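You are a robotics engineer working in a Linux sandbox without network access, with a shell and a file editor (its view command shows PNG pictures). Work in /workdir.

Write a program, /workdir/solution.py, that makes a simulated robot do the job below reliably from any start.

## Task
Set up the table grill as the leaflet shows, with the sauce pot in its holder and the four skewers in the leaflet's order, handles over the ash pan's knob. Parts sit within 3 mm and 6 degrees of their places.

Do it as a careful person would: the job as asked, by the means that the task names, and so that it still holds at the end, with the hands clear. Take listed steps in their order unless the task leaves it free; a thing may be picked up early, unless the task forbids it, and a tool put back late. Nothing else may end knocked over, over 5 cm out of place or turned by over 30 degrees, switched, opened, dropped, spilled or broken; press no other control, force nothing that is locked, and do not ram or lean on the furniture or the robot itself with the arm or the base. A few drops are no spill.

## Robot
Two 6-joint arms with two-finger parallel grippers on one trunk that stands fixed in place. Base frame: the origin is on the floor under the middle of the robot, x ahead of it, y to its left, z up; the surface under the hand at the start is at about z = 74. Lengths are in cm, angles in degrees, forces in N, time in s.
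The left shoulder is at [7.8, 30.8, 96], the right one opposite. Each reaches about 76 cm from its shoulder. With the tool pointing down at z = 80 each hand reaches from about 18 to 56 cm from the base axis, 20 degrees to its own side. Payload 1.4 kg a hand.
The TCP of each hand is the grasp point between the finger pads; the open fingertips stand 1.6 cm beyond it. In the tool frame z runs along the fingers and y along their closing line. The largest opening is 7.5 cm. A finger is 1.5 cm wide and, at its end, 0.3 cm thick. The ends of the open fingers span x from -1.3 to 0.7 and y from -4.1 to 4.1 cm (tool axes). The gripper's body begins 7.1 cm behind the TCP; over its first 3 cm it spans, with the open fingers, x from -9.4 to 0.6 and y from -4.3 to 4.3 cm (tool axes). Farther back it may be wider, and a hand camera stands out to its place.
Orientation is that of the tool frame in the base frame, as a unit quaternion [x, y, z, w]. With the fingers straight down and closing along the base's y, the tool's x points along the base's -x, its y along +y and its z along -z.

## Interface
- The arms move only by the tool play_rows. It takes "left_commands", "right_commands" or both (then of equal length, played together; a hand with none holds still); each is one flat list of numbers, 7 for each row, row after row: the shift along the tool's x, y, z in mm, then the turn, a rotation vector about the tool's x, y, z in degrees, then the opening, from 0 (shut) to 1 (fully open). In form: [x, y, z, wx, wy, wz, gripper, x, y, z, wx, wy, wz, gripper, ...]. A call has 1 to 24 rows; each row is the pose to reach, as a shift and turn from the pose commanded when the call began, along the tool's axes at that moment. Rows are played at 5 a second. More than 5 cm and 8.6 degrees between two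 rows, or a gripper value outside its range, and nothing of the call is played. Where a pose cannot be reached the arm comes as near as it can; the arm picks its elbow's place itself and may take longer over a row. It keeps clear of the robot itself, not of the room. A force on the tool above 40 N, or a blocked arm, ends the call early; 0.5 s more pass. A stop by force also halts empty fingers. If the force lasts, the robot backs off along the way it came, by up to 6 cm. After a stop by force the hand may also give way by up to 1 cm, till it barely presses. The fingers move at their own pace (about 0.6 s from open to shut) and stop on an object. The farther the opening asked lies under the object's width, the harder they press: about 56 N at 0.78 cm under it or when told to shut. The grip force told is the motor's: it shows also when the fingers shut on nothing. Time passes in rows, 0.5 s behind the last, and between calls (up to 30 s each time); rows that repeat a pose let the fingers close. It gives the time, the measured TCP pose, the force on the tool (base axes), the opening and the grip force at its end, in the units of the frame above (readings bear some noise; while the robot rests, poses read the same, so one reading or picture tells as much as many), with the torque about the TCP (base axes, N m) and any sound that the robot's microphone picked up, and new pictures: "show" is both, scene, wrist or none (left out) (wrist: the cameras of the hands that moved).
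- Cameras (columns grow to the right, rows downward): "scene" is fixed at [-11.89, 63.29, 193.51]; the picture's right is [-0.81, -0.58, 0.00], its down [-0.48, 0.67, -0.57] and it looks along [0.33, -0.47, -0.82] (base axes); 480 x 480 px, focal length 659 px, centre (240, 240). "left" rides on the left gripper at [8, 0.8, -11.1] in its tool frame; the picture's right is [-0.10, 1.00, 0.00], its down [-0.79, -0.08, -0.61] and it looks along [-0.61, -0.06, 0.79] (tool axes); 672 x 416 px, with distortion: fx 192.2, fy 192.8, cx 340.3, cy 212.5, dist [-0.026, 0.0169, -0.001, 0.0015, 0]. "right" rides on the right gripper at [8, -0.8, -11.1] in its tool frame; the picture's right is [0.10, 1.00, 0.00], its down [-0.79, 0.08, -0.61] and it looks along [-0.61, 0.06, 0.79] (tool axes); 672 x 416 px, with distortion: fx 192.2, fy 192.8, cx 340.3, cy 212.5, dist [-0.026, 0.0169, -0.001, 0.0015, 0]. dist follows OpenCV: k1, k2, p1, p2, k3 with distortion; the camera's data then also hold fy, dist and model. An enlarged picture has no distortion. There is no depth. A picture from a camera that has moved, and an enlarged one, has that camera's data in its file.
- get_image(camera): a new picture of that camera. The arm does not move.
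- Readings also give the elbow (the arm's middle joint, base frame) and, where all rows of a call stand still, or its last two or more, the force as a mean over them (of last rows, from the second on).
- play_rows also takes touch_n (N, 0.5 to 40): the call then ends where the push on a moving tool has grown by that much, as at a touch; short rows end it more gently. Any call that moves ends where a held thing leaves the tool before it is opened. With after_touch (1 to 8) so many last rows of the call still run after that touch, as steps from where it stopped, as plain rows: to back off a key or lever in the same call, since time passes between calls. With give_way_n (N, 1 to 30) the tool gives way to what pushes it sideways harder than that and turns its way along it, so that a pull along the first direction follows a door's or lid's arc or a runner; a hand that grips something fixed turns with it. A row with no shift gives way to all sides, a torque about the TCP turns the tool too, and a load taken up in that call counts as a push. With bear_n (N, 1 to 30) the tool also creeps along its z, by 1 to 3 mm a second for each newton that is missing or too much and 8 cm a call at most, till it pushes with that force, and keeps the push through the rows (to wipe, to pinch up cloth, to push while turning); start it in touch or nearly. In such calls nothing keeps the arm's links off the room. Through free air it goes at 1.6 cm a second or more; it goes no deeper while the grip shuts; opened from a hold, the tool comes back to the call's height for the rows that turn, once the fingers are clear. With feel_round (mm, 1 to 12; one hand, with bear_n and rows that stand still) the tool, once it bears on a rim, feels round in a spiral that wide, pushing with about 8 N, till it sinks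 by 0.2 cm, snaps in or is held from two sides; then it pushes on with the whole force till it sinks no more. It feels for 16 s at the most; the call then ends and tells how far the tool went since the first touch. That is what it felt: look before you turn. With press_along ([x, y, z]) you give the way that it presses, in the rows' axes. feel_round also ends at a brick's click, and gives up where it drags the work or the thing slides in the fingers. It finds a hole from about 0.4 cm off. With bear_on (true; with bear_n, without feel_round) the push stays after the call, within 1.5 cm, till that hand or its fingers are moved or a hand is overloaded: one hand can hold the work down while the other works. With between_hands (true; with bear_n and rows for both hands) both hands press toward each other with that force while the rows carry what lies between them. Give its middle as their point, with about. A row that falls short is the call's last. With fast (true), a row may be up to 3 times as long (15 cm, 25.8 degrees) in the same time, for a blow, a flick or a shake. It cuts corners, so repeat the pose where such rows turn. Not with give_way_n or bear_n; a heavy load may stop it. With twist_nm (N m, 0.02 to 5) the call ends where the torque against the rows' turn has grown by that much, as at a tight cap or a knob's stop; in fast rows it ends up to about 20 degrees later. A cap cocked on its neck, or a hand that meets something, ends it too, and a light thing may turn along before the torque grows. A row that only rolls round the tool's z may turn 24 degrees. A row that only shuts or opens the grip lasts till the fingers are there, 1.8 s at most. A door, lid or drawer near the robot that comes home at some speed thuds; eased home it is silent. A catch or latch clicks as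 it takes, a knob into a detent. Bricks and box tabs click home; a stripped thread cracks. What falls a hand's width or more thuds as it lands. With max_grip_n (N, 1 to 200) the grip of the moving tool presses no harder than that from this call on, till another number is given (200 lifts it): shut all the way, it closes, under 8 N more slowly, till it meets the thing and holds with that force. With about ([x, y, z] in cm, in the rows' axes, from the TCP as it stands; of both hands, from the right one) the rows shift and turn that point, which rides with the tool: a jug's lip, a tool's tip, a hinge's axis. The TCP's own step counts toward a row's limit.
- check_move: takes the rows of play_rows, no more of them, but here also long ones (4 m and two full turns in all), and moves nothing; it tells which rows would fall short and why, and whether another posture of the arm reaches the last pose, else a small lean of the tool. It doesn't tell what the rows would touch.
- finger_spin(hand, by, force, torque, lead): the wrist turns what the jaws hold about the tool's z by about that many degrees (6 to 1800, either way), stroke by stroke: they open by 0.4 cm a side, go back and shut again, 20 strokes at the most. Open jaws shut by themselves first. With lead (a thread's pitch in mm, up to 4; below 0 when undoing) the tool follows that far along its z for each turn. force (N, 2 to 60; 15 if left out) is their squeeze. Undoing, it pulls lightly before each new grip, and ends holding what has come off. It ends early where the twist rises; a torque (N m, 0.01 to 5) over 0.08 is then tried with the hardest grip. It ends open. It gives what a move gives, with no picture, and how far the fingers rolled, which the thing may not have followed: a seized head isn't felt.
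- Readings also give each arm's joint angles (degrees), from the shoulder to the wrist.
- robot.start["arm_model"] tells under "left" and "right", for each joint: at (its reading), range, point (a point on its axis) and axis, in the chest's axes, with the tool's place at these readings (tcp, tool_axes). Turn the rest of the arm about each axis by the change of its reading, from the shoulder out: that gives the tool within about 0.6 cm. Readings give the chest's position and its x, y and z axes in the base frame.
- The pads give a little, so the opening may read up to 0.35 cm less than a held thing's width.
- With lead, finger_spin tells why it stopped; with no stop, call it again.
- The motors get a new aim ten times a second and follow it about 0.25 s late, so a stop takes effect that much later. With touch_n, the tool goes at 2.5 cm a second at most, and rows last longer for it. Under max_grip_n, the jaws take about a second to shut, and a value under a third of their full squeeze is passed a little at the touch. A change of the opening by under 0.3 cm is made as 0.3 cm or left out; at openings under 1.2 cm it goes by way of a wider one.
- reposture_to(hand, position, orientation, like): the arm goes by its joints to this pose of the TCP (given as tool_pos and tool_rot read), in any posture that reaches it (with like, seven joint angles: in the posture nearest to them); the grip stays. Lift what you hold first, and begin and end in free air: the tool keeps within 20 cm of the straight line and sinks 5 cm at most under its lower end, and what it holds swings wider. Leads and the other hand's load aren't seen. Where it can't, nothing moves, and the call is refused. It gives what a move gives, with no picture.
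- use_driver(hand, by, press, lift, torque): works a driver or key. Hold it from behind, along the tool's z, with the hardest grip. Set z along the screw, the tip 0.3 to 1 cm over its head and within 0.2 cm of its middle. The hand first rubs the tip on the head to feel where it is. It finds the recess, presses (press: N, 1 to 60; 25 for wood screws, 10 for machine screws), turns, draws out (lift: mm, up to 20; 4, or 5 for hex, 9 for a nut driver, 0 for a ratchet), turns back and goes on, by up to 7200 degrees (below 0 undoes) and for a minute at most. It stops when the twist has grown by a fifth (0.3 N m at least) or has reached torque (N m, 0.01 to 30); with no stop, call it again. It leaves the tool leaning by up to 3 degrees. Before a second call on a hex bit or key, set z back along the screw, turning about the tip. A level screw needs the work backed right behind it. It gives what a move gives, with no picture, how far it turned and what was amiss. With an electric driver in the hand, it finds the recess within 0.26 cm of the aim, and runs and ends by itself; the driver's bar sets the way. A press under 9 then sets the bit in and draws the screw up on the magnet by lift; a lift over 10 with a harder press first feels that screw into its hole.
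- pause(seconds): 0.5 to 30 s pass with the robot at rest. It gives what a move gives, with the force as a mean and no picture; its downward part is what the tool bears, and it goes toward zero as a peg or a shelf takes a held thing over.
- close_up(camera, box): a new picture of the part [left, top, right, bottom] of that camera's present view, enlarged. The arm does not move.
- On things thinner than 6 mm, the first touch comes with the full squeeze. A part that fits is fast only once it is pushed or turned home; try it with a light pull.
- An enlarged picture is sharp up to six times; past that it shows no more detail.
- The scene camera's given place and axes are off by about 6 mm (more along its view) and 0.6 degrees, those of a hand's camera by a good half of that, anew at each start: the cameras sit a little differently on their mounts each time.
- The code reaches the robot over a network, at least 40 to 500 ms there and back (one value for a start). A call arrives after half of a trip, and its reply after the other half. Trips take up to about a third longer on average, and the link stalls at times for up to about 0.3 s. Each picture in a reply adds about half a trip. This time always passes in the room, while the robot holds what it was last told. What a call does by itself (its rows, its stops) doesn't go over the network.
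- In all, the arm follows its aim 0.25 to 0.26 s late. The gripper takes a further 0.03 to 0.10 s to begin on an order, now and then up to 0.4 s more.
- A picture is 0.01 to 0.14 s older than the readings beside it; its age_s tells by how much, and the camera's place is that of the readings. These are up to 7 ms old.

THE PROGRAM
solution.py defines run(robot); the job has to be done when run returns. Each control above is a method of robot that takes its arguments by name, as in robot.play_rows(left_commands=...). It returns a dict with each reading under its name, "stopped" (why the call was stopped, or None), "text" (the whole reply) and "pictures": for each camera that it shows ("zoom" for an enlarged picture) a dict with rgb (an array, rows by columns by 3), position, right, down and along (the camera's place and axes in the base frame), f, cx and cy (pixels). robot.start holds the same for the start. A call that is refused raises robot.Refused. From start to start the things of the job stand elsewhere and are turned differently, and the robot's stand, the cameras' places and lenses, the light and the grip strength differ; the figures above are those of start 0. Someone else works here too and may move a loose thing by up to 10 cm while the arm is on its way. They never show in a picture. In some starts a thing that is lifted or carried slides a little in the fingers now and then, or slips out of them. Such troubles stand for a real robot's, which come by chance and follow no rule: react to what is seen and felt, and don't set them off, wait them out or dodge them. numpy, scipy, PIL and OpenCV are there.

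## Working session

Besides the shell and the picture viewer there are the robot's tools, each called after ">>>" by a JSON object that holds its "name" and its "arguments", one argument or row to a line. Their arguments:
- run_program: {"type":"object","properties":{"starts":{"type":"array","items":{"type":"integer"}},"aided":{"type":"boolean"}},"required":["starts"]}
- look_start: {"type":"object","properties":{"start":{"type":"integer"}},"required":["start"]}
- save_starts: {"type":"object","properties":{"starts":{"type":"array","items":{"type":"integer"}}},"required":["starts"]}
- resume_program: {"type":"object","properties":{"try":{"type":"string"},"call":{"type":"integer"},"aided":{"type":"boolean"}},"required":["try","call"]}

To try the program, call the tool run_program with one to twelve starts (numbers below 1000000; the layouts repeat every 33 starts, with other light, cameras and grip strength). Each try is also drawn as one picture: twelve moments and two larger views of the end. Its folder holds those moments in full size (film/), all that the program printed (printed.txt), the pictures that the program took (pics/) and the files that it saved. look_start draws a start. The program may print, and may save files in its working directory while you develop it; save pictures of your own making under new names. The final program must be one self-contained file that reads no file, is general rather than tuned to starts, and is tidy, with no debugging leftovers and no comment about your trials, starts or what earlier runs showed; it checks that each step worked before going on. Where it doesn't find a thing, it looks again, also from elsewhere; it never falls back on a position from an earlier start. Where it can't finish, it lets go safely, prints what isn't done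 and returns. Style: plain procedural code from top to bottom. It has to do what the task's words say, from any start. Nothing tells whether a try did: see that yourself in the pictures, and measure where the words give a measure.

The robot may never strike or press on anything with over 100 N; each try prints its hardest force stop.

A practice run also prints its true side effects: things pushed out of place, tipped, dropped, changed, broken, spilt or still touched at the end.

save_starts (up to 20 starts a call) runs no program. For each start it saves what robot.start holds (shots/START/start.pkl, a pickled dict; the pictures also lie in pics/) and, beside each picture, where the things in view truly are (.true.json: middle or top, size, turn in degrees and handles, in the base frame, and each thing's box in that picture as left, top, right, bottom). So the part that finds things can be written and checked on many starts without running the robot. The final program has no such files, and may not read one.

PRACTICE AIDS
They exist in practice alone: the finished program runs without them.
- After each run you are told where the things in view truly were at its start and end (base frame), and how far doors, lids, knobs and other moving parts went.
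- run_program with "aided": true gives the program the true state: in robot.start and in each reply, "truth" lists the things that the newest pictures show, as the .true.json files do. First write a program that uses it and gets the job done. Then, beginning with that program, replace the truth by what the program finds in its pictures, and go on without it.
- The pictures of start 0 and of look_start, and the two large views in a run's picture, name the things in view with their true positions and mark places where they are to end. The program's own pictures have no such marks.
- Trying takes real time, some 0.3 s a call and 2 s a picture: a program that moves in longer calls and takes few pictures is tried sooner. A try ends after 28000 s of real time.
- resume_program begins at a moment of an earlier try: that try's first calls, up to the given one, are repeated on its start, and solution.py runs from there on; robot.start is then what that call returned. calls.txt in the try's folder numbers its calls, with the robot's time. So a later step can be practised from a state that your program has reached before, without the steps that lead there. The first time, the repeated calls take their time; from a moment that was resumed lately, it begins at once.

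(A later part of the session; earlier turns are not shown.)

```bash
cd /workdir; cat src/a_geo.py src/b_shape.py src/c_things.py
```

```text
import itertools
from types import SimpleNamespace

import cv2
import numpy as np
from scipy.sparse import csr_matrix
from scipy.sparse.csgraph import dijkstra
from scipy.spatial.transform import Rotation

TABLE = 74.0
SIDE = {"left": 1.0, "right": -1.0}
OTHER = {"left": "right", "right": "left"}
UP = np.array([0.0, 0.0, 1.0])


# ---------------------------------------------------------------- poses (4 x 4 matrices; cm, degrees)

def pose(R=None, p=(0, 0, 0)):
    T = np.eye(4)
    if R is not None:
        T[:3, :3] = R
    T[:3, 3] = p
    return T


def shift(x, y, z):
    return pose(p=(x, y, z))


def spin(axis, degrees):
    c, s = np.cos(np.radians(degrees)), np.sin(np.radians(degrees))
    i, j = (axis + 1) % 3, (axis + 2) % 3
    T = np.eye(4)
    T[i, i], T[i, j], T[j, i], T[j, j] = c, -s, s, c
    return T


def flat(x, y, yaw, z=TABLE):
    return shift(x, y, z) @ spin(2, yaw)


def inv(T):
    return pose(T[:3, :3].T, -T[:3, :3].T @ T[:3, 3])


def carry(T, points):
    return np.asarray(points, float) @ T[:3, :3].T + T[:3, 3]


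def to_six(T):
    return np.r_[T[:3, 3], Rotation.from_matrix(T[:3, :3]).as_rotvec(degrees=True)]


def from_six(v):
    return pose(Rotation.from_rotvec(np.array(v[3:], float), degrees=True).as_matrix(), v[:3])


def gap(A, B):
    """Distance and angle between two poses."""
    v = to_six(inv(A) @ B)
    return np.linalg.norm(v[:3]), np.linalg.norm(v[3:])


def yaw_of(T):
    return np.degrees(np.arctan2(T[1, 0], T[0, 0]))


def unit(v):
    return v / np.maximum(np.linalg.norm(v, axis=-1, keepdims=True), 1e-9)


def blend(A, B, t):
    return A @ from_six(to_six(inv(A) @ B) * t)


# ---------------------------------------------------------------- shapes, made of convex prisms

def prism(outline, a, b, axis=2, scale=1.0):
    """A convex outline drawn out from a to b along an axis; its far end may be scaled."""
    outline = np.array(outline, float)
    far = outline.mean(0) + (outline - outline.mean(0)) * scale
    return np.array([np.insert(outline, axis, a, 1), np.insert(far, axis, b, 1)])


def box(x0, x1, y0, y1, z0, z1):
    return prism([(x0, y0), (x1, y0), (x1, y1), (x0, y1)], z0, z1)


def rod(u, v, radius, a, b, axis=2, scale=1.0, sides=20):
    t = np.arange(sides) * 2 * np.pi / sides
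    return prism(np.c_[u + radius * np.cos(t), v + radius * np.sin(t)], a, b, axis, scale)


def wall(p, q, thick, z0, z1):
    """An upright wall on the left of the line from p to q."""
    p, q = np.array(p, float), np.array(q, float)
    n = unit(np.array([p[1] - q[1], q[0] - p[0]])) * thick
    return prism([p, q, q + n, p + n], z0, z1)


def faces_of(solid):
    low, high = solid
    normals = np.cross(np.roll(low, -1, 0) - low, high - low)
    caps = [np.cross(end[1] - end[0], end[2] - end[0]) for end in solid]
    normals, anchors = unit(np.vstack([normals, caps])), np.vstack([low, low[0], high[0]])
    normals *= np.sign(np.sum(normals * (anchors - solid.mean((0, 1))), 1))[:, None]
    return np.c_[normals, -np.sum(normals * anchors, 1)]


def depth_outside(shape, points):
    """How far points lie outside a shape (never more than the true distance; below 0 inside)."""
    side = points @ shape["planes"][:, :3].T + shape["planes"][:, 3]
    return np.maximum.reduceat(side, shape["starts"], 1).min(1)


def hull(solids):
    planes = [faces_of(s) for s in solids]
    corners = np.vstack([s.reshape(-1, 3) for s in solids])
    middle = (corners.min(0) + corners.max(0)) / 2
    return {"planes": np.vstack(planes), "starts": np.cumsum([0] + [len(p) for p in planes[:-1]]), "corners": corners,
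            "middle": middle, "radius": np.linalg.norm(corners - middle, axis=1).max()}


def make_shape(parts, rings=(), step=0.35):
    """parts: (colour, solid) pairs; rings: solids of which only the top outline shows, like the mouth of a hole."""
    shape = hull([solid for _, solid in parts])
    rows = []
    for colour, solid in list(parts) + [("", r) for r in rings]:
        normals, n = faces_of(solid)[:, :3], solid.shape[1]
        for i in range(n):
            j = (i + 1) % n
            edges = [(solid[1, i], solid[1, j], normals[i], normals[n + 1])]
            if colour:
                edges += [(solid[0, i], solid[0, j], normals[i], normals[n]),
                          (solid[0, j], solid[1, j], normals[i], normals[j])]
            for a, b, n1, n2 in edges:
                length = np.linalg.norm(b - a)
                count = int(np.ceil(length / step - 1e-6))
                for t in (np.arange(count) + 0.5) / count:
                    rows.append(np.r_[a + (b - a) * t, unit(b - a), n1 if colour else n2, n2, length / count,
                                      not colour or n1 @ n2 < 0.8])
    rows = np.array(rows)
    p, n1, n2 = rows[:, :3], rows[:, 6:9], rows[:, 9:12]
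    along1, along2 = unit(n2 - n1 * np.sum(n1 * n2, 1)[:, None]), unit(n1 - n2 * np.sum(n1 * n2, 1)[:, None])
    buried = depth_outside(shape, p + 0.03 * unit(n1 + n2)) < 0
    covered1 = depth_outside(shape, p + 0.03 * (n1 - along1)) < 0
    covered2 = depth_outside(shape, p + 0.03 * (n2 - along2)) < 0
    rows[covered1, 6:9], rows[covered2, 9:12] = n2[covered1], n1[covered2]
    rows = rows[np.where(buried, covered1 != covered2, ~(covered1 | covered2))]
    shape.update(points=rows[:, :3], runs=rows[:, 3:6], n1=rows[:, 6:9], n2=rows[:, 9:12], lengths=rows[:, 12],
                 sharp=rows[:, 13] > 0, parts=parts, bulk=[solid for _, solid in parts],
                 outline=rows[:, 12] @ np.maximum(rows[:, 13], 0.15) / 2)
    return shape


# ---------------------------------------------------------------- the things of the job, each in its own frame

def grill_shape():
    """Origin on the table under the box; x toward the pot's holder, the slot for the ash pan on the -y side."""
    parts = [("red", box(-11, 11, -6.5, 6.5, 1.12, 1.4)), ("red", box(-11, 11, 6.13, 6.5, 1.4, 9.2)),
             ("red", box(-7.75, 7.75, -6.5, -6.13, 3.88, 9.2)),
             ("black", rod(16, 0, 2.8, 4.6, 5.72, sides=28)), ("black", box(11, 13.4, -0.97, 0.97, 4.1, 4.8))]
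    rings = [rod(16, 0, 2.52, 4.6, 5.72, sides=28)]
    for s in (-1, 1):
        parts += [("red", box(s * 10.63, s * 11, -6.13, 6.13, 1.4, 9.2)), ("red", box(s * 7.75, s * 11, -6.5, -6.13, 1.4, 9.2)),
                  ("black", box(s * 7.75, s * 10.63, -6.13, 6.13, 1.4, 4.58))]
        parts += [("black", rod(s * 11.8, y, 0.9, 6.66, 9.2, sides=16)) for y in (-5, 5)]
        rings += [rod(s * 11.8, y, 0.63, 6.66, 9.2, sides=12) for y in (-5, 5)]
    return make_shape(parts, rings)


def pan_shape():
    """Origin at the foot of the front plate's back; the tray runs along +y, the knob along -y."""
    rim = [(-7.55, 0), (7.55, 0), (7.55, 11.1), (6.65, 12), (-6.65, 12), (-7.55, 11.1)]
    parts = [("steel", box(-8.4, 8.4, -0.3, 0, 0, 2.8)), ("steel", prism(rim, 0, 0.35)),
             ("brown", box(-1.28, 1.28, -3.28, -0.3, 0.6, 2.4))]
    return make_shape(parts + [("steel", wall(rim[i - 1], rim[i], 0.26, 0.35, 1.78)) for i in range(6)])


def grate_shape():
    parts = [("black", box(-9.65, 9.65, -0.37, 0.37, 0, 0.42)), ("black", box(-1.95, 1.95, -0.35, 0.35, 0.42, 3.18))]
    for s in (-1, 1):
        parts += [("black", box(-10.2, 10.2, s * 5.05, s * 5.8, 0, 0.42)), ("black", box(s * 9.65, s * 10.2, -5.05, 5.05, 0, 0.42))]
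    parts += [("black", box(x - 0.28, x + 0.28, -5.05, 5.05, 0, 0.42)) for x in 1.805 * np.arange(-4.5, 5)]
    return make_shape(parts, step=0.6)


def notched_plate(half, foot, top, y):
    """The solids of an upright plate with four notches for skewers."""
    floor = top - 1.42
    solids = [prism([(-half, foot), (half, foot), (half, floor), (-half, floor)], y - 0.15, y + 0.15, 1)]
    for k in range(5):
        a, b = (k - 2.5) * 4.8, (k - 1.5) * 4.8
        outline = [(a + 0.5, floor), (a + 0.5, top - 0.77), (a + 1.09, top)] if k else [(-half, floor), (-half, top)]
        outline += [(b - 1.09, top), (b - 0.5, top - 0.77), (b - 0.5, floor)] if k < 4 else [(half, top), (half, floor)]
        solids.append(prism(outline, y - 0.15, y + 0.15, 1))
    return [("mirror", solid) for solid in solids]


def rail_shape():
    """Origin midway between the lower ends of its two pins."""
    return make_shape(notched_plate(11.8, 2.82, 5.98, 0) + [("mirror", solid) for x in (-11.8, 11.8) for solid in
                      (rod(x, 0, 0.38, 0.4, 6, sides=12), rod(x, 0, 0.38, 0.4, 0, scale=0.5, sides=12))])


def stand_shape():
    holes = [rod(x, y, 0.52, 0, 2, sides=12) for x in (-11.8, 11.8) for y in (-2.2, 2.2)]
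    return make_shape([("brown", box(-13.5, 13.5, -3.4, 3.4, 0, 2))], holes)


def rest_shape():
    return make_shape([("brown", box(-11.38, 11.38, -6, 6, 0, 1.25))]
                      + notched_plate(11.38, 1.25, 4.57, -5) + notched_plate(11.38, 1.25, 4.57, 5))


def pot_shape():
    return make_shape([("blue", rod(0, 0, 2.1, 0, 4.35, scale=2.47 / 2.1, sides=32))])


def skewer_shape(food):
    """Origin in the middle of the food; the blade lies flat and points along +y."""
    parts = [("handle", rod(0, 0, 0.8, -14.13, -7.9, 1, sides=16)), ("mirror", box(-0.35, 0.35, -7.5, 7.6, -0.1, 0.1))]
    parts += [("handle", rod(0, 0, 0.8, a, b, 1, 0.75, sides=16)) for a, b in ((-14.13, -14.53), (-7.9, -7.5))]
    if food == "maize":
        parts.append(("yellow", rod(0, 0, 1.45, -3.92, 3.92, 1, sides=16)))
    if food == "cheese":
        parts.append(("cream", box(-1.3, 1.3, -3.88, 3.88, -0.9, 0.9)))
    if food == "pepper":
        parts += [("green", box(-1.15, 1.15, y - 0.72, y + 0.72, -1.15, 1.15)) for y in 2.06 * np.arange(-1.5, 2)]
    if food == "sausage":
        for y in (-1.95, 1.95):
            parts += [("red", rod(0, 0, 1.37, y - 1.05, y + 1.05, 1, sides=16))]
            parts += [("red", rod(0, 0, 1.37, y + s * 1.05, y + s * 1.94, 1, 0.63, sides=16)) for s in (-1, 1)]
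    return make_shape(parts)


BLADE = make_shape([("mirror", box(-0.35, 0.35, a, b, -0.12, 0.12)) for a, b in ((-7.5, -3.9), (3.9, 7.6))], step=0.15)
BOARD = shift(0, -9.65, 0) @ spin(0, -28)


def leaflet_shape():
    """Origin under the middle of its easel; the board faces -y, and BOARD is the frame of its printed face."""
    shape = make_shape([("paper", carry(BOARD, box(-21, 21, 0, 0.3, 0, 29.7)))], step=0.8)
    shape["bulk"] = [box(-21, 21, 2.33 * k - 9.65, 9.65, 0, 4.4 * k + 4.4) for k in range(6)]
    return shape


FOODS = ("sausage", "maize", "pepper", "cheese")
SLOTS = (-7.2, -2.4, 2.4, 7.2)
RAILS = ("first rail", "second rail")
SHAPES = {"grill": grill_shape(), "ash pan": pan_shape(), "grate": grate_shape(), "rail stand": stand_shape(),
          "skewer rest": rest_shape(), "pot": pot_shape(), "leaflet": leaflet_shape(), **{name: rail_shape() for name in RAILS},
          **{food: skewer_shape(food) for food in FOODS}}


def finger_solids(opening, grow=0.0):
    """The two fingers in the tool's frame; each cut gives z, the front's x, the back's x and the thickness."""
    cuts = [(1.55 + grow, 0.52, -0.65, 0.25), (0.6, 0.52, -1.56, 0.45), (-1, 0.62, -2.65, 0.6), (-2.5, 0.79, -3.57, 0.98),
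            (-4, 0.94, -4.59, 1.45), (-5.5, 1.1, -7.1, 1.9), (-6.9, 1.1, -10, 2.7)]
    inner, solids = opening / 2 - grow, []
    for s in (-1, 1):
        rings = [[(front + grow, s * inner, z), (back - grow, s * inner, z), (back - grow, s * (inner + 0.2 + 2 * grow), z),
                  (front + grow, s * (inner + thick + 2 * grow), z)] for z, front, back, thick in cuts]
        solids += [np.array(rings[i:i + 2]) for i in range(len(cuts) - 1)]
    return solids


def hand_solids(opening, grow=0.0):
    return finger_solids(opening, grow) + [box(-9.6, 1.0, -4.5, 4.5, -9.3, -6.9), rod(-4.4, 0, 3.2, -27, -9.3, sides=8)]


CAMERA_SOLIDS = [box(7.7, 9.9, -2, 2, -13.2, -11), box(-1.5, 7.7, -1.2, 1.2, -13.2, -11.6)]
FINGERTIPS = make_shape([("black", solid) for k, solid in enumerate(finger_solids(7.5)) if k % 6 < 4], step=0.2)
```

```bash
cd /workdir; cat src/g_plan.py
```

```text
# ---------------------------------------------------------------- the relief of the table, and grasps

CELL, CORNER, CELLS = 0.4, np.array([0.0, -104.0]), (280, 470)
PLATFORM = box(0, 16, -48, 48, TABLE, 85)


def relief(placed, margin=0.0):
    """The height of these (name, pose) pairs over each cell of the table, widened by a margin."""
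    heights = np.full(CELLS, TABLE, np.float32)
    solids = [carry(T, solid.reshape(-1, 3)) for name, T in placed for solid in SHAPES[name]["bulk"]] + [PLATFORM.reshape(-1, 3)]
    for corners in sorted(solids, key=lambda corners: corners[:, 2].max()):
        outline = cv2.convexHull(np.rint((corners[:, :2] - CORNER)[:, ::-1] / CELL * 16).astype(np.int32))
        cv2.fillConvexPoly(heights, outline, float(corners[:, 2].max()), shift=4)
    size = 2 * int(round(margin / CELL)) + 1
    return cv2.dilate(heights, cv2.getStructuringElement(cv2.MORPH_ELLIPSE, (size, size)))


def under(grid, points):
    cells = np.clip((points[..., :2] - CORNER.astype(np.float32)) / CELL + 0.5, 0, np.array(CELLS, np.float32) - 1).astype(int)
    return grid[cells[..., 0], cells[..., 1]]


def spread_out(poses, points):
    """The points as each of many poses carries them."""
    return in_camera(np.eye(4), poses, points)


def standing(job, leave=()):
    """The (name, pose) pairs of all things that no hand holds."""
    gone = [n for name in job.on if name in leave or job.on[name] in SIDE for n in with_load(job, name)]
    return [(name, where(job, name)) for name in job.place if name not in gone]


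def wire(solids, step):
    """Points along the edges of solids."""
    points = []
    for low, high in solids:
        for a, b in [*zip(low, high), *zip(low, np.roll(low, 1, 0)), *zip(high, np.roll(high, 1, 0))]:
            points += list(np.linspace(a, b, int(np.linalg.norm(b - a) / step) + 2))
    points = np.array(points)
    return points[np.unique(np.rint(points / (0.6 * step)), axis=0, return_index=True)[1]]


BODY = wire(hand_solids(7.5)[-2:-1] + CAMERA_SOLIDS + [rod(-4.4, 0, 3.2, -14, -9.3, sides=8)], 2.0)
SKIN = {name: wire(shape["bulk"], 2.0) for name, shape in SHAPES.items()}


def finger_points(opening):
    """Points on the fingers; first those on their slim ends."""
    solids = np.array(finger_solids(opening))
    rings = np.vstack([solids[[0, 6], 0], solids[[0, 6, 1, 7, 2, 8], 1]])
    roots = [np.linspace(ring[3], ring[2], count) for k, count in ((3, 4), (4, 5), (5, 7)) for ring in solids[[k, k + 6], 1]]
    return np.vstack([*rings, *roots])


def pinch(point, heading, tilt):
    """A tool whose fingers close across the heading and lean toward it by tilt."""
    return shift(*point) @ spin(2, heading) @ spin(1, -tilt) @ DOWN


def grasps_for(name):
    """Each grasp is the tool's pose on the thing, the thing's width there, the openings before and after it, and a cost."""
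    tilts = (-12, 0, 12, 24, 35, 44)
    if name == "ash pan":
        grasps = [(pinch((0, -1.5, 2.5), h, t), 3.6, 5.4, abs(t) / 25) for h in (0, 180) for t in tilts[:-1]]
        grasps += [(pinch((0, -1.9, 1.9), -90, t), 2.58, 4.4, 4 + t / 25) for t in (0, 12, 24)]
    elif name == "grate":
        grasps = [(pinch((0, 0, 2.4), h, t), 0.72, 2.8, abs(t) / 25) for h in (0, 180) for t in tilts]
        grasps += [(pinch((0, 0, 2.4), h, t), 3.8, 5.6, 0.4 + abs(t) / 15) for h in (-90, 90) for t in tilts]
    elif name in RAILS:
        grasps = [(pinch((x, 0, 5.0), h, t), 0.3, 2.2, abs(x) / 4 + abs(t) / 30) for x in (-4.8, 0, 4.8) for h in (0, 180) for t in tilts]
    elif name == "pot":
        grasps = [(pinch((0, 0, 3.4), h, t), 4.9, 6.8, t / 30) for h in range(0, 360, 30) for t in (0, 15, 30, 42)]
    elif name == "grill":
        spots = [((x, y, 7.9), h, abs(x) / 12) for x in (-6, 0, 6) for y in (-6.31, 6.31) for h in (0, 180)]
        spots += [((x, 0, 7.9), h, 1.0) for x in (-10.81, 10.81) for h in (-90, 90)]
        grasps = [(pinch(p, h, t), 0.37, 2.8, cost + t / 30) for p, h, cost in spots for t in (0, 18, 36)]
    else:
        grasps = [(shift(0, y, 0) @ spin(1, lean) @ pinch((0, 0, 0.5), h, t), 1.58, 3.1, (-9.4 - y) / 4 + abs(t) / 35 + abs(lean) / 25 + (h < 0) / 3)
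                  for y in (-9.4, -12.4) for h in (-90, 90) for t in tilts for lean in (-20, 0, 20)]
    grasps = [grasp for grasp in grasps if depth_outside(SHAPES[name], carry(grasp[0], BODY)).min() > 1.2]
    slack = 1.2 if name == "ash pan" else 3.6 if name in RAILS else 2.6
    return [{"number": k, "pose": T, "width": width, "opening": opening, "release": min(width + slack, 7.5), "cost": cost}
            for k, (T, width, opening, cost) in enumerate(grasps)]


GRASPS = {name: grasps_for(name) for name in ("grill", "ash pan", "grate", "pot", *RAILS, *FOODS)}


EXTREMES = np.array([(x, y * s, z) for x, y, z in ((0.6, 4.1, 1.6), (-1.3, 4.1, 1.6), (1, 5.4, -4.5), (-5.4, 5.4, -4.5), (-10, 6.4, -6.9), (10.3, 2, -11), (10.3, 2, -13.5))
                     for s in (-1, 1)])


def reach_cost(job, hand, tools, rise=7.0, spare=0.0):
    """The cost of holding the tool in each of these poses and a little above it; infinite out of reach or at the robot's body."""
    room = np.minimum(joint_room(joints_to(job, hand, tools)), joint_room(joints_to(job, hand, shift(0, 0, rise) @ tools)) + 2) - spare
    x, y, z = np.moveaxis(spread_out(tools, EXTREMES), 2, 0)
    body = np.minimum(np.maximum(x - 16.6, z - 85.6), np.hypot(x - 6, np.abs(y) - 30) - 7.5).min(1)
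    return np.where((room > 5) & (body > 1.3), (np.maximum(15 - room, 0) / 7) ** 2 + np.maximum(3 - body, 0), np.inf)


def crowding(grids, tools, opening):
    """The cost of what stands close to the open hand in these poses; infinite where the hand would touch it."""
    points = spread_out(tools, np.vstack([finger_points(opening), BODY]))
    tips, body = points[:, :32], points[:, 32:]
    tight, wide = ((under(grids[k], tips) > tips[..., 2] + 0.15).any(1) | (under(grids[k + 1], body) > body[..., 2] - 0.6 - k).any(1)
                   for k in (0, 1))
    return np.where(tight, np.inf, wide * 1.5)


def surroundings(placed):
    return [relief(placed, margin) for margin in (0.0, 0.8, 1.6)]


def grasp_costs(job, name, poses, grids=None, opening="opening"):
    """The cost of each hand's each grasp on a thing in each of these poses, among what the grids hold."""
    costs = np.zeros((2, len(GRASPS[name]), len(poses)))
    for k, grasp in enumerate(GRASPS[name]):
        held = job.on[name] in SIDE and job.grasp[job.on[name]]["number"] == k
        tools = poses @ (inv(job.place[name]) if held else grasp["pose"])
        costs[:, k] = [reach_cost(job, hand, tools, spare=3 * (opening == "release" and not held)) + grasp["cost"] / 2 for hand in SIDE]
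        some = np.isfinite(costs[:, k]).any(0)
        if grids is not None and some.any():
            costs[:, k, some] += crowding(grids, tools[some], grasp[opening])
    return costs


# ---------------------------------------------------------------- where the parts belong, and how they get there

PAN_STOP, PAN_START = 3.7, 13.4


def seats_for(job, name):
    """The poses on the grill in which a part is in its place."""
    if name in FOODS:
        return [shift(SLOTS[job.order.index(name)], 0, 11.8)]
    return seats_on(job, name, "grill")[:1 if name == "ash pan" else None]


def nearest_seat(job, name):
    """The seat that a part on the grill is closest to."""
    T = job.place[name]
    seats = [seat @ spin(2, yaw_of(inv(seat) @ T)) for seat in seats_for(job, name)] if name == "pot" else seats_for(job, name)
    return min(seats, key=lambda seat: np.dot(gap(seat, T), (1, 0.05)))


def seat_costs(job, name, grills, seat, grids=None):
    """The cost of each hand's each grasp for bringing a part to a seat, for each of these poses of the grill."""
    if name != "ash pan":
        return grasp_costs(job, name, grills @ seat, grids, "release")
    return np.maximum(*(grasp_costs(job, name, grills @ shift(0, -out, 0.3) @ seat, grids, "release") for out in (PAN_STOP, PAN_START)))


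def lifting_costs(job, name, leave=()):
    """The cost of each hand's each grasp on a thing as it stands; of a held thing, only the present grasp is to be had."""
    hand = job.on[name]
    if hand not in SIDE:
        return grasp_costs(job, name, where(job, name)[None], surroundings(standing(job, [name, *leave])))[..., 0] + job.setbacks[name]
    costs = np.full(job.setbacks[name].shape, np.inf)
    costs[list(SIDE).index(hand), job.grasp[hand]["number"]] = 0
    return costs


def seating_costs(job, name, grill):
    """The costs for each hand, grasp and seat, with the grill in this pose."""
    load = with_load(job, "grill")
    grids = surroundings([(n, grill @ inv(where(job, "grill")) @ T if n in load else T) for n, T in standing(job, [name])])
    return np.concatenate([seat_costs(job, name, grill[None], seat, grids) for seat in seats_for(job, name)], 2) + job.setbacks[name][..., None]


def cheapest(costs):
    """The least cost, and the hand, the grasp's number and any further index that go with it."""
    side, *rest = np.unravel_index(costs.argmin(), costs.shape)
    return costs.min(), list(SIDE)[side], *rest


def filled(x0, x1, y0, y1, step=2.0):
    return flats(np.linspace(x0, x1, int((x1 - x0) / step) + 2), np.linspace(y0, y1, int((y1 - y0) / step) + 2), [0], 0)[:, :3, 3]


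def footprint(name):
    low, high = SHAPES[name]["corners"].min(0), SHAPES[name]["corners"].max(0)
    if name == "ash pan":
        return np.vstack([filled(-8, 8, -0.3, 12), filled(-1.3, 1.3, -3.1, 0)])
    return SKIN[name] if name == "pot" else filled(low[0], high[0], low[1], high[1])


def distances(taken):
    """For each cell the distance to the nearest cell that is taken."""
    return np.minimum(cv2.distanceTransform((~taken).astype(np.uint8), cv2.DIST_L2, 5) * CELL, 50)


def parking(job, name, seating, way=None):
    """The best way to set a thing down elsewhere on the table, clear of the grill's way, so that it can go to its seat from there."""
    x0, x1, y0, y1 = job.table
    here, others = where(job, name), standing(job, [name])
    spots = flats(np.arange(x0, min(x1, 66), 1.5), np.arange(y0, y1, 1.5), yaw_of(here) + np.arange(0, 360, 20),
                  TABLE + (1.4 if name in FOODS else 0))
    spots = spots[np.linalg.norm(spots[:, :2, 3] - here[:2, 3], axis=1) < 45]
    taken = relief(others) > TABLE + 0.1
    points = spread_out(spots, footprint(name))
    room = under(distances(taken if way is None else taken | swept(way)), points).min(1)
    overhang = np.maximum([x0, y0] - points[..., :2], points[..., :2] - [x1, y1]).max((1, 2)).clip(0)
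    extra = np.maximum(3.5 - room, 0) / 2 + overhang / 2 + np.linalg.norm(spots[:, :2, 3] - here[:2, 3], axis=1) / 25
    index = np.flatnonzero((overhang <= (3 if name in ("ash pan", "grate") else 0)) & (room > 1.2))
    index = index[np.argsort(extra[index])[:1500]]
    if not len(index):
        return np.inf, None, None, None
    there = grasp_costs(job, name, spots[index], surroundings(others))
    later = there if way is None else grasp_costs(job, name, spots[index], surroundings(standing(job, [name, "grill"]) + built_up(name, way[-1])))
    onward = (later + seating.min(2)[..., None]).min((0, 1))
    cost, hand, grasp, spot = cheapest(lifting_costs(job, name)[..., None] + there + onward + extra[index])
    return cost, hand, GRASPS[name][grasp], spots[index[spot]]


# ---------------------------------------------------------------- where the grill has to stand, and its way there

PARTS = ("ash pan", "grate", *RAILS, "pot", *FOODS)
GRILL_LOW = np.vstack([filled(-11, 11, -6.5, 6.5), [(x, y, 0) for x in (-12.6, 12.6) for y in (-5.6, 5.6)]])
GRILL_HIGH = np.vstack([rod(16, 0, 2.8, 0, 0, sides=10)[0], [(13, 0, 0), (16, 0, 0)]])
LANE = np.vstack([filled(-8.5, 8.5, -21, -6.5), filled(-4, 4, -25, -21)])
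SECOND_GRASP = 5.0


def built_up(name, grill):
    """The grill in this pose with the tall parts that it bears when the named one is due, as (name, pose) pairs."""
    tall = [(RAILS[0], shift(0, -5, 7)), (RAILS[1], shift(0, 5, 7)), ("pot", shift(16, 0, 5))]
    return [("grill", grill)] + [(part, grill @ T) for part, T in tall if PARTS.index(part) < PARTS.index(name) and name not in RAILS]


def working_costs(job, grills):
    """How hard each part is to bring in for each of these poses of the grill: from where it is, and once it is set down anew."""
    work, middle, live = {}, flat(85, 0, 0), np.ones(len(grills), bool)
    for name in PARTS:
        if job.on[name] == "grill" or not live.any():
            continue
        grids, costs = surroundings(built_up(name, middle)), []
        free = lifting_costs(job, name, ["grill"])
        lifting = np.repeat(free[..., None], live.sum(), 2)
        if job.on[name] not in SIDE:
            beside = middle @ np.linalg.inv(grills[live]) @ where(job, name)
            near = np.linalg.norm(beside[:, :2, 3] - middle[:2, 3], axis=1) < 36
            for k in np.flatnonzero(np.isfinite(free).any(0) & near.any()):
                lifting[:, k, near] += crowding(grids, beside[near] @ GRASPS[name][k]["pose"], GRASPS[name][k]["opening"])
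        again = np.inf if name in RAILS else SECOND_GRASP + 3 * (name in FOODS) + (lifting.min((0, 1)) if np.isfinite(free).any() else 0)
        for seat in seats_for(job, name)[:1 if name == "pot" else None]:
            held = middle @ (shift(0, -PAN_STOP, 0.3) if name == "ash pan" else np.eye(4)) @ seat
            tight = np.array([crowding(grids, (held @ grasp["pose"])[None], grasp["release"]) for grasp in GRASPS[name]])
            seating = seat_costs(job, name, grills[live], seat) + tight
            anew = 1.5 * seating.min((0, 1))
            pairs = (lifting.min(1) + seating.min(1)).min(0) if name == "pot" else (lifting + seating).min((0, 1))
            costs.append((np.minimum(pairs, anew + again), anew))
        work[name] = np.full((2, len(grills)), np.inf)
        work[name][:, live] = np.reshape(costs, (-1, 2, 2, live.sum())).min(1).mean(0) if name in RAILS else np.min(costs, 0)
        live &= np.isfinite(work[name][int(job.on[name] is None)])
    return work


def grill_ways(job, loose):
    """Some cheap ways for the grill for each choice of loose things to clear away, as (cost, those things, its poses)."""
    here, (x0, x1, _, _) = where(job, "grill"), job.table
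    axes = [here[k, 3] + 2.0 * np.arange(min((low - here[k, 3]) // 2, 0), max((high - here[k, 3]) // 2, 0) + 1)
            for k, low, high in ((0, 34, 60), (1, -36, 14))] + [yaw_of(here) + np.arange(0, 360, 10.0)]
    grills = flats(*axes)
    number = np.arange(len(grills)).reshape([len(axis) for axis in axes])
    start = number[np.abs(axes[0] - here[0, 3]).argmin(), np.abs(axes[1] - here[1, 3]).argmin(), 0]
    low, high, lane = (spread_out(grills, points) for points in (GRILL_LOW, GRILL_HIGH, LANE))
    rooms, lanes = {}, {}
    for name in ["fixed"] + loose:
        heights = relief(standing(job, loose + ["grill"]) if name == "fixed" else [(name, where(job, name))])
        clear = distances(heights > TABLE + 0.1)
        room = np.minimum(under(clear, low).min(1), under(distances(heights > TABLE + 3.5), high).min(1))
        if name == "fixed":
            room = np.minimum(room, np.minimum(low[..., 0].min(1) - x0 + 2.5, x1 + 6 - low[..., 0].max(1)))
        rooms[name] = np.where(room >= min(1.6, max(room[start] - 0.3, 0.1)), room, 0)
        lanes[name] = (under(clear, lane).min(1) > 1.2) | (name == "ash pan") | (job.on["ash pan"] == "grill")
    ends = np.zeros(number.shape, bool)
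    ends[np.unravel_index(start, number.shape)[0] % 2::2, np.unravel_index(start, number.shape)[1] % 2::2, ::2] = True
    ends = ends.ravel() & (rooms["fixed"] > 0) & lanes["fixed"]
    costs = working_costs(job, grills[ends])
    steps = []
    for i, j, k in itertools.product((-1, 0, 1), repeat=3):
        a = number[max(-i, 0):len(axes[0]) - max(i, 0), max(-j, 0):len(axes[1]) - max(j, 0)]
        b = np.roll(number, (-i, -j, -k), (0, 1, 2))[max(-i, 0):len(axes[0]) - max(i, 0), max(-j, 0):len(axes[1]) - max(j, 0)]
        steps.append(np.c_[a.ravel(), b.ravel(), np.full(a.size, 0.2 * np.sqrt(i * i + j * j + k * k) + 1e-6)])
    steps = np.vstack(steps)
    a, b = steps[:, 0].astype(int), steps[:, 1].astype(int)
    ways = []
    for cleared in (c for count in range(len(loose) + 1) for c in itertools.combinations(loose, count)):
        kept = [name for name in rooms if name not in cleared]
        room, work = np.min([rooms[name] for name in kept], 0), np.full(len(grills), np.inf)
        work[ends] = sum(cost[int(name in cleared)] for name, cost in costs.items())
        tight, free = np.maximum(4 - room, 0), room[b] > 0
        graph = csr_matrix((steps[free, 2] * (1 + tight[b[free]]), (a[free], b[free])), (len(grills),) * 2)
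        length, before = dijkstra(graph, indices=start, return_predecessors=True)
        cost = np.where(np.all([lanes[name] for name in kept], 0), work + length + (length > 0) * (5 + 4 * job.chores + tight), np.inf)
        cost += sum((3 if name == "pot" else 6) + 6 * job.chores for name in cleared)
        for end in set(best_apart(grills, -cost, 6, 5, 25)) & set(np.flatnonzero(np.isfinite(cost))):
            way = [end]
            while way[-1] != start:
                way.append(before[way[-1]])
            ways.append((cost[end], cleared, grills[way[::-1]]))
    return sorted(ways, key=lambda way: way[0])


def swept(way):
    """The cells that the grill passes over on its way, with the lane that the ash pan needs at its end."""
    taken = np.zeros(CELLS, np.uint8)
    for points in [*spread_out(way, GRILL_LOW), *spread_out(way, GRILL_HIGH), carry(way[-1], LANE)]:
        cv2.fillConvexPoly(taken, cv2.convexHull(np.rint((points[:, :2] - CORNER)[:, ::-1] / CELL).astype(np.int32)), 1)
    return distances(taken > 0) < 1.2


def route(job, name):
    """The cheapest way for a part to its seat, as its cost, the hand, the grasp, and the seat or else a spot to grasp it anew."""
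    seating = seating_costs(job, name, where(job, "grill"))
    cost, hand, k, seat = cheapest(lifting_costs(job, name)[..., None] + seating)
    if cost > SECOND_GRASP and name not in RAILS:
        detour, other, grasp, spot = parking(job, name, seating)
        if detour + SECOND_GRASP < cost:
            return detour + SECOND_GRASP, other, grasp, None, spot
    return cost, hand, GRASPS[name][k], seats_for(job, name)[seat], None


def grill_plan(job):
    """The grill's way and the moves that clear it, each as (name, hand, grasp, spot); None if there is none."""
    loose = [name for name in PARTS if job.on[name] is None and name not in job.lost and np.isfinite(lifting_costs(job, name).min())]
    least, best, known = np.inf, None, job.place
    for total, cleared, way in grill_ways(job, loose)[:30]:
        job.place, moves = dict(known), []
        for name in sorted(cleared, key=lambda name: SHAPES[name]["radius"]):
            if total < least:
                grids = surroundings(built_up(name, way[-1]))
                seating = np.concatenate([seat_costs(job, name, way[-1:], seat, grids) for seat in seats_for(job, name)], 2)
                cost, hand, grasp, job.place[name] = parking(job, name, np.minimum(seating, 3 * SECOND_GRASP), way)
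                moves.append((name, hand, grasp, job.place[name]))
                total += cost / 2
        job.place["grill"] = way[-1]
        if total < least and job.on["ash pan"] != "grill":
            total += min(route(job, "ash pan")[0], 60) / 2
        if total < least:
            least, best = total, (way, moves)
    job.place = known
    return best
```

```bash
cd /workdir; cat src/h_move.py src/z_run.py
```

```text
# ---------------------------------------------------------------- moving the arms
#
# job.aim[hand] is the pose last commanded. The joints stick within a band round their command; rocking the command across
# that band, by FRICTION degrees either way, makes them follow its middle.

FRICTION = np.array([0.45, 1.2, -1.0, -0.85, 0.62, 0.6])


def held_by(job, hand):
    return next((name for name in job.on if job.on[name] == hand), None)


def play(job, hand, aims, **options):
    """Command these poses, one row each; a call that is stopped raises RuntimeError."""
    for first in range(0, len(aims), 24):
        batch = aims[first:first + 24]
        rows = [np.r_[to_six(inv(job.aim[hand]) @ T) * [10, 10, 10, 1, 1, 1], job.opening[hand] / 7.5] for T in batch]
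        job.reply = job.robot.play_rows(**{hand + "_commands": np.ravel(rows).tolist()}, **options)
        job.aim[hand] = read_pose(job.reply, hand) if "out of reach" in job.reply["text"] else batch[-1]
        if job.reply["stopped"]:
            job.aim[hand], load = read_pose(job.reply, hand), held_by(job, hand)
            if load and "left the tool" in job.reply["stopped"]:
                lose(job, load)
            raise RuntimeError(f"the {hand} arm was stopped: {job.reply['stopped']}")


def aim_for(job, hand, T):
    """The command that brings the tool truly to this pose, or near it within the joints' limits."""
    return tool_at(hand, np.clip(joints_to(job, hand, T), LOW + 2, HIGH - 2))


def between(A, B, pace, turn):
    distance, angle = gap(A, B)
    count = int(max(distance / pace, angle / turn)) + 1
    return [blend(A, B, (k + 1) / count) for k in range(count)]


def rocked(hand, aims, sizes):
    signs = np.where(np.arange(len(aims)) % 4 < 2, 1.0, -1.0)
    band = FRICTION * [1, max(np.hypot(aims[-1][0, 3] - 6, aims[-1][1, 3] - 30 * SIDE[hand]) / 44, 1), 1, 1, 1, 1]
    return [tool_at(hand, joints_for(hand, T) + sign * size * band) for T, sign, size in zip(aims, signs, sizes)] + aims[-1:]


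def settle(job, hand):
    """Bring a hand in free air to rest in the middle of its joints' bands."""
    play(job, hand, rocked(hand, [job.aim[hand]] * 14, np.linspace(1.7, 0.9, 14)))
    job.aim[hand] = read_pose(job.reply, hand)


def glide_to_aim(job, hand, aim, pace=0.3):
    path = between(job.aim[hand], aim, pace, 3 * pace)
    play(job, hand, rocked(hand, path + [aim] * 12, np.r_[np.full(len(path), 1.25), np.linspace(1.5, 0.9, 12)]))


def glide(job, hand, T, pace=0.3):
    """Move the tool slowly and exactly along a straight line to a true pose."""
    glide_to_aim(job, hand, aim_for(job, hand, T), pace)


def ease_down(job, hand, depth):
    """Sink a few millimetres, rocking no more than the joints' bands take up."""
    aims = [shift(0, 0, -depth * min(k / 6, 1)) @ job.aim[hand] for k in range(1, 11)]
    play(job, hand, rocked(hand, aims, np.ones(len(aims))))


def miss(job, hand, T):
    """How far the ends of the load, or the fingertips, are from where this pose of the tool has them: sideways and in height."""
    load, points = held_by(job, hand), np.array([(1.0, 1, 0), (1, -1, 0), (-1, 1, 0), (-1, -1, 0)]) * 3
    if load:
        points = carry(job.place[load], SHAPES[load]["middle"] + points * np.ptp(SHAPES[load]["corners"], axis=0) / 7)
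    off = carry(tool_pose(job, hand), points) - carry(T, points)
    return np.array([np.linalg.norm(off[:, :2], axis=1).max(), np.abs(off[:, 2]).max()])


def reach(job, hand, T, within, tries=4):
    """Glide to a true pose and take up what the joints lag behind, unless something holds the hand back."""
    for turn in range(tries):
        glide(job, hand, T, 0.5 if gap(tool_pose(job, hand), T)[0] > 3 else 0.3)
        x, y, z = read_pose(job.reply, hand)[:3, 3] - job.aim[hand][:3, 3]
        TRACE('  reach', miss(job, hand, T), read_pose(job.reply, hand)[:3, 3] - job.aim[hand][:3, 3])
        held_back = np.linalg.norm([x, y, max(z, -0.2 * z)]) > 0.9 and headroom(job, hand, tool_pose(job, hand)[None], 0.4)[0] < 0.4
        if np.all(miss(job, hand, T) < within) or held_back:
            break
        job.aim[hand] = blend(job.aim[hand], read_pose(job.reply, hand), 0.7 if turn == 0 else 0.5)


def set_fingers(job, hand, opening, force=60):
    job.opening[hand] = opening
    play(job, hand, [job.aim[hand]] * 3, max_grip_n=force)
    return job.reply[hand + "_opening"]


def hand_points(job, hand):
    load = held_by(job, hand)
    return np.vstack([BODY, finger_points(7.5)] + ([carry(job.place[load], SKIN[load])] if load else []))


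def headroom(job, hand, tools, margin):
    """For each pose of the tool, how high the hand and its load are over what stands within a margin of them."""
    points = spread_out(tools, hand_points(job, hand))
    return (points[..., 2] - under(relief(standing(job), margin), points)).min(1)


def aim_over(job, hand, T):
    """A command for a pose on the way; where the arm is too short for it, it swings up so that nothing hangs any lower."""
    q, points = np.clip(joints_to(job, hand, T), LOW + 2, HIGH - 2), hand_points(job, hand)
    for _ in range(3):
        q[1] -= max(np.max(carry(T, points)[:, 2] - carry(corrected(hand, job.error[hand], q), points)[:, 2]), 0)
    return tool_at(hand, q)


def travel(job, hand, T):
    """Take the hand and what it holds to a true pose, over everything that stands in the way."""
    a, b = joints_to(job, hand, tool_pose(job, hand)), joints_to(job, hand, T)
    path = np.array([corrected(hand, job.error[hand], q) for q in np.linspace(a, b, int(np.abs(b - a).max() / 2.5) + 2)])
    lifts = np.maximum((6.0 if held_by(job, hand) in FOODS else 4.5) - headroom(job, hand, path, 2.4), 0)
    lifts = np.minimum(np.maximum.accumulate(lifts), np.maximum.accumulate(lifts[::-1])[::-1])
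    steps = np.abs(np.arange(len(path))[:, None] - np.arange(len(path)))
    lifts = np.maximum((lifts - np.maximum(steps - 3, 0)).max(1), 0)
    aims = [job.aim[hand]]
    for k, P in enumerate([shift(0, 0, lift) @ P for lift, P in zip(lifts, path)] + [T]):
        aims += between(aims[-1], aim_over(job, hand, P), 2.0 if k in (0, len(path)) else 3.0, 6.0)
        aims += aims[-1:] * 2 * (k in (0, len(path) - 1))
    job.travelled.add(hand)
    play(job, hand, aims[1:])


WORKSPACE = wire([box(-12, 18, -14, 7, 2, 15)], 7)
OPEN_HAND = hull(hand_solids(7.5, 0.5))


def overlooks(job, hand, T):
    """Whether the empty hand in this pose is out of the way and its camera has the whole grill in plain view."""
    if "grill" not in job.place or held_by(job, hand) or T[1, 3] * SIDE[hand] < 41 or T[2, 3] < 97:
        return False
    camera, points = T @ job.mount[hand], carry(where(job, "grill"), WORKSPACE)
    return np.mean(in_frame(job.lens[hand], carry(inv(camera), points), 25) & ~hidden(camera[:3, 3], points, [(OPEN_HAND, T)])) > 0.9


def stand_by(job, hand):
    """Take a hand out of the other's way, if it can be to where it overlooks the grill."""
    if overlooks(job, hand, tool_pose(job, hand)):
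        return
    side, best = SIDE[hand], aimed(hand, (22, 50 * SIDE[hand], 100))
    tools = np.array([shift(x, 46 * side, z) @ spin(2, -side * heading) @ spin(0, -side * lean) @ spin(1, -tilt) @ DOWN
                      for x in (24, 30, 36) for z in (102, 107) for heading in (-20, 0, 20, 40) for lean in (0, 15) for tilt in (10, 25, 40)])
    costs = reach_cost(job, hand, tools, 0) - (tools @ job.mount[hand])[:, 2, 3] / 5 + np.where(headroom(job, hand, tools, 4) > 5, 0, np.inf)
    for k in np.argsort(costs)[:np.isfinite(costs).sum()]:
        if overlooks(job, hand, tools[k] @ spin(1, -3)) and overlooks(job, hand, tools[k] @ spin(1, 3)):
            best = tools[k]
            break
    if np.any(np.array(gap(tool_pose(job, hand), best)) > (5, 10)):
        travel(job, hand, best)


def go(job, hand, T):
    stand_by(job, OTHER[hand])
    travel(job, hand, T)
    settle(job, hand)
# ---------------------------------------------------------------- the job, step by step

THINGS = ("grill", "ash pan", "rail stand", "skewer rest", "grate", "pot", "leaflet", *RAILS, *FOODS)


def new_job(robot):
    start = robot.start
    job = SimpleNamespace(robot=robot, reply=start, on={}, place={}, lost=set(), unsure=set(), handled=set(), grasp={}, wood={}, on_edge={},
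                          last_seen_at={}, views=[], travelled=set(SIDE), attempt=None, order=None, table=None, chores=0, settled=set(), checked=set())
    job.placings = dict.fromkeys(THINGS, 0)
    job.setbacks = {name: np.zeros((2, len(grasps))) for name, grasps in GRASPS.items()}
    job.aim = {hand: read_pose(start, hand) for hand in SIDE}
    job.opening = {hand: 7.5 for hand in SIDE}
    job.error = {hand: np.zeros(12) for hand in SIDE}
    job.doubt = {hand: np.diag(ERROR_AT_FIRST ** 2) for hand in SIDE}
    start = {**start, "pictures": start.get("pictures") if start["t"] < 1 else {h: robot.get_image(camera=h)["pictures"][h] for h in SIDE}}  # TRACE
    job.mount = {hand: inv(job.aim[hand]) @ given_pose(start["pictures"][hand]) for hand in SIDE}
    job.lens = {hand: {"f": shot["f"], "centre": np.array([shot["cx"], shot["cy"]]), "size": np.array(shot["rgb"].shape[1::-1])}
                for hand, shot in start["pictures"].items()}
    TRACE_START(job)
    return job


def find_all(job):
    """Find every thing, the part of the table that they surely have under them, and the skewers' order."""
    for sideways in (26, 14, 36):
        job.views = job.views or survey(job, sideways)
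    if not job.views:
        raise RuntimeError("the grill is not to be found")
    for name in THINGS:
        if name not in job.place:
            search(job, name)
    corners = np.vstack([carry(where(job, name), SHAPES[name]["corners"]) for name in job.place if name not in ("leaflet", *FOODS)])
    job.table = corners[:, 0].min() - 2, corners[:, 0].max(), corners[:, 1].min() - 2, corners[:, 1].max() + 2
    job.order = read_order(job, job.views)
    job.views = []  # TRACE


def bring(job, name):
    """Take a part one step further toward its place."""
    for hand in SIDE:
        if held_by(job, hand) not in (None, name):
            return put_away(job, hand)
    for food in FOODS[::-1]:
        if job.on[food] == "grill" and name in RAILS:
            return take_off(job, food)
    if name == "ash pan" and job.on[name] == "grill":
        return push_pan(job)
    if job.on[name] == "grill" and np.all(np.abs(misplacement(job, name)) < (0.8, 0.8, 0.5, 20)) and (job.placings[name] % 3 or job.on_edge.get(name)):
        return straighten(job, name)
    if name == "ash pan" and job.on[name] is None and ready_grill(job):
        return None
    cost, hand, grasp, seat, spot = route(job, name)
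    TRACE('bring', name, cost, hand, grasp["number"], spot is None)
    if np.isfinite(cost):
        pick(job, hand, name, grasp)
        if seat is None:
            return set_down(job, hand, spot)
        return slide_in_pan(job, hand, seat) if name == "ash pan" else lower_into(job, hand, "grill", seat)
    far = name == "grate" and job.on[name] is None and not np.isfinite(lifting_costs(job, name, ["grill"]).min())
    if job.on[name] is None and not far and ready_grill(job):
        return None
    if name == "grate" and job.on[name] is None:
        return draw_grate(job)
    raise RuntimeError(f"the {name} cannot be brought to its place")


def inspect(job):
    """Look over the grill, so that a part that was disturbed after its placing is noticed and done again."""
    covered = ["grate"] + list(RAILS) * (FOODS[0] in job.settled)
    parts = doubted = [name for name in PARTS if name in job.settled and name not in covered]
    job.unsure.update(doubted)
    for turn in range(3):
        hand, T = viewpoint(job, carry(where(job, "grill"), (0, -3, 9)), turn)
        go(job, hand, T)
        seen = look(job, hand, ["grill", *doubted])
        doubted = [name for name in doubted if name not in seen]
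        if set(doubted) <= {"ash pan"}:
            break
    for name in set(doubted) - {"ash pan"}:
        lose(job, name)
    job.settled -= {name for name in parts if not seated(job, name, 0.06)}
    TRACE('inspected', *[f'{name[:5]} {misplacement(job, name)}' for name in PARTS if job.on[name] == "grill"])


def next_step(job):
    """Do the next thing that the job needs. Returns whether there was one."""
    if job.order is None:
        find_all(job)
    job.settled -= job.lost - set(with_load(job, "grill")) | {name for name in RAILS if not seated(job, name, 0.2) and "grill" not in job.lost}
    name = next((name for name in PARTS if name not in job.settled), None)
    TRACE_STATE(job, name)
    needed = ("grill", "rail stand", "skewer rest", *PARTS) if name == "ash pan" else ("grill", job.on.get(name), name)
    lost = [thing for thing in needed if thing in job.lost]
    if lost:
        search(job, lost[0])
    elif name in (FOODS[0], None) and name not in job.checked:
        inspect(job)
        job.checked.add(name)
    elif name and seated(job, name):
        job.settled.add(name)
    elif name:
        job.checked.discard(None)
        bring(job, name)
        TRACE('done', name, misplacement(job, name) if job.on[name] == "grill" else None)
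    else:
        return False
    return True


def recover(job):
    """After a setback: mark the grasp that was tried, let the grill go, draw both hands up and put a troublesome load down."""
    if job.attempt:
        name, hand, number = job.attempt
        job.setbacks[name][list(SIDE).index(hand), number] += 2
    for hand in SIDE:
        if held_by(job, hand) == "grill":
            let_go(job, hand, None, resting(where(job, "grill")))
        if tool_pose(job, hand)[2, 3] < TABLE + 20:
            glide(job, hand, shift(0, 0, 5) @ tool_pose(job, hand), 0.4)
        if held_by(job, hand) and not job.attempt:
            put_away(job, hand)


def clear_hand(job, hand):
    """Leave a hand empty and out of the way; a load that finds no better place is lowered till it rests on something."""
    if held_by(job, hand) and not tried(job, put_away, hand) and held_by(job, hand):
        tried(job, play, hand, between(job.aim[hand], shift(0, 0, TABLE + 1 - job.aim[hand][2, 3]) @ job.aim[hand], 0.5, 5), touch_n=8)
        if held_by(job, hand):
            lose(job, held_by(job, hand))
        set_fingers(job, hand, 5.5)
    stand_by(job, hand)


def tried(job, action, *arguments, **options):
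    """Run an action and tell whether it went through; a setback is printed."""
    try:
        action(job, *arguments, **options)
    except (RuntimeError, job.robot.Refused) as setback:
        print("Setback:", setback)
        TRACE('TROUBLE', setback)
        return False
    return True


def work(job):
    while job.steps_left > 0:
        job.attempt, job.steps_left = None, job.steps_left - 1
        if not next_step(job):
            return


def run(robot):
    job = new_job(robot)
    job.steps_left = 70
    TRACE_RESUME(job)
    for _ in range(TROUBLES):
        if tried(job, work):
            break
        tried(job, recover)
    for hand in sorted(SIDE, key=lambda hand: held_by(job, hand) is None):
        tried(job, clear_hand, hand)
    undone = [name for name in PARTS if name not in job.settled]
    print("Not in place: " + ", ".join(undone) if undone else "The grill is set up.")


TROUBLES = 12
```

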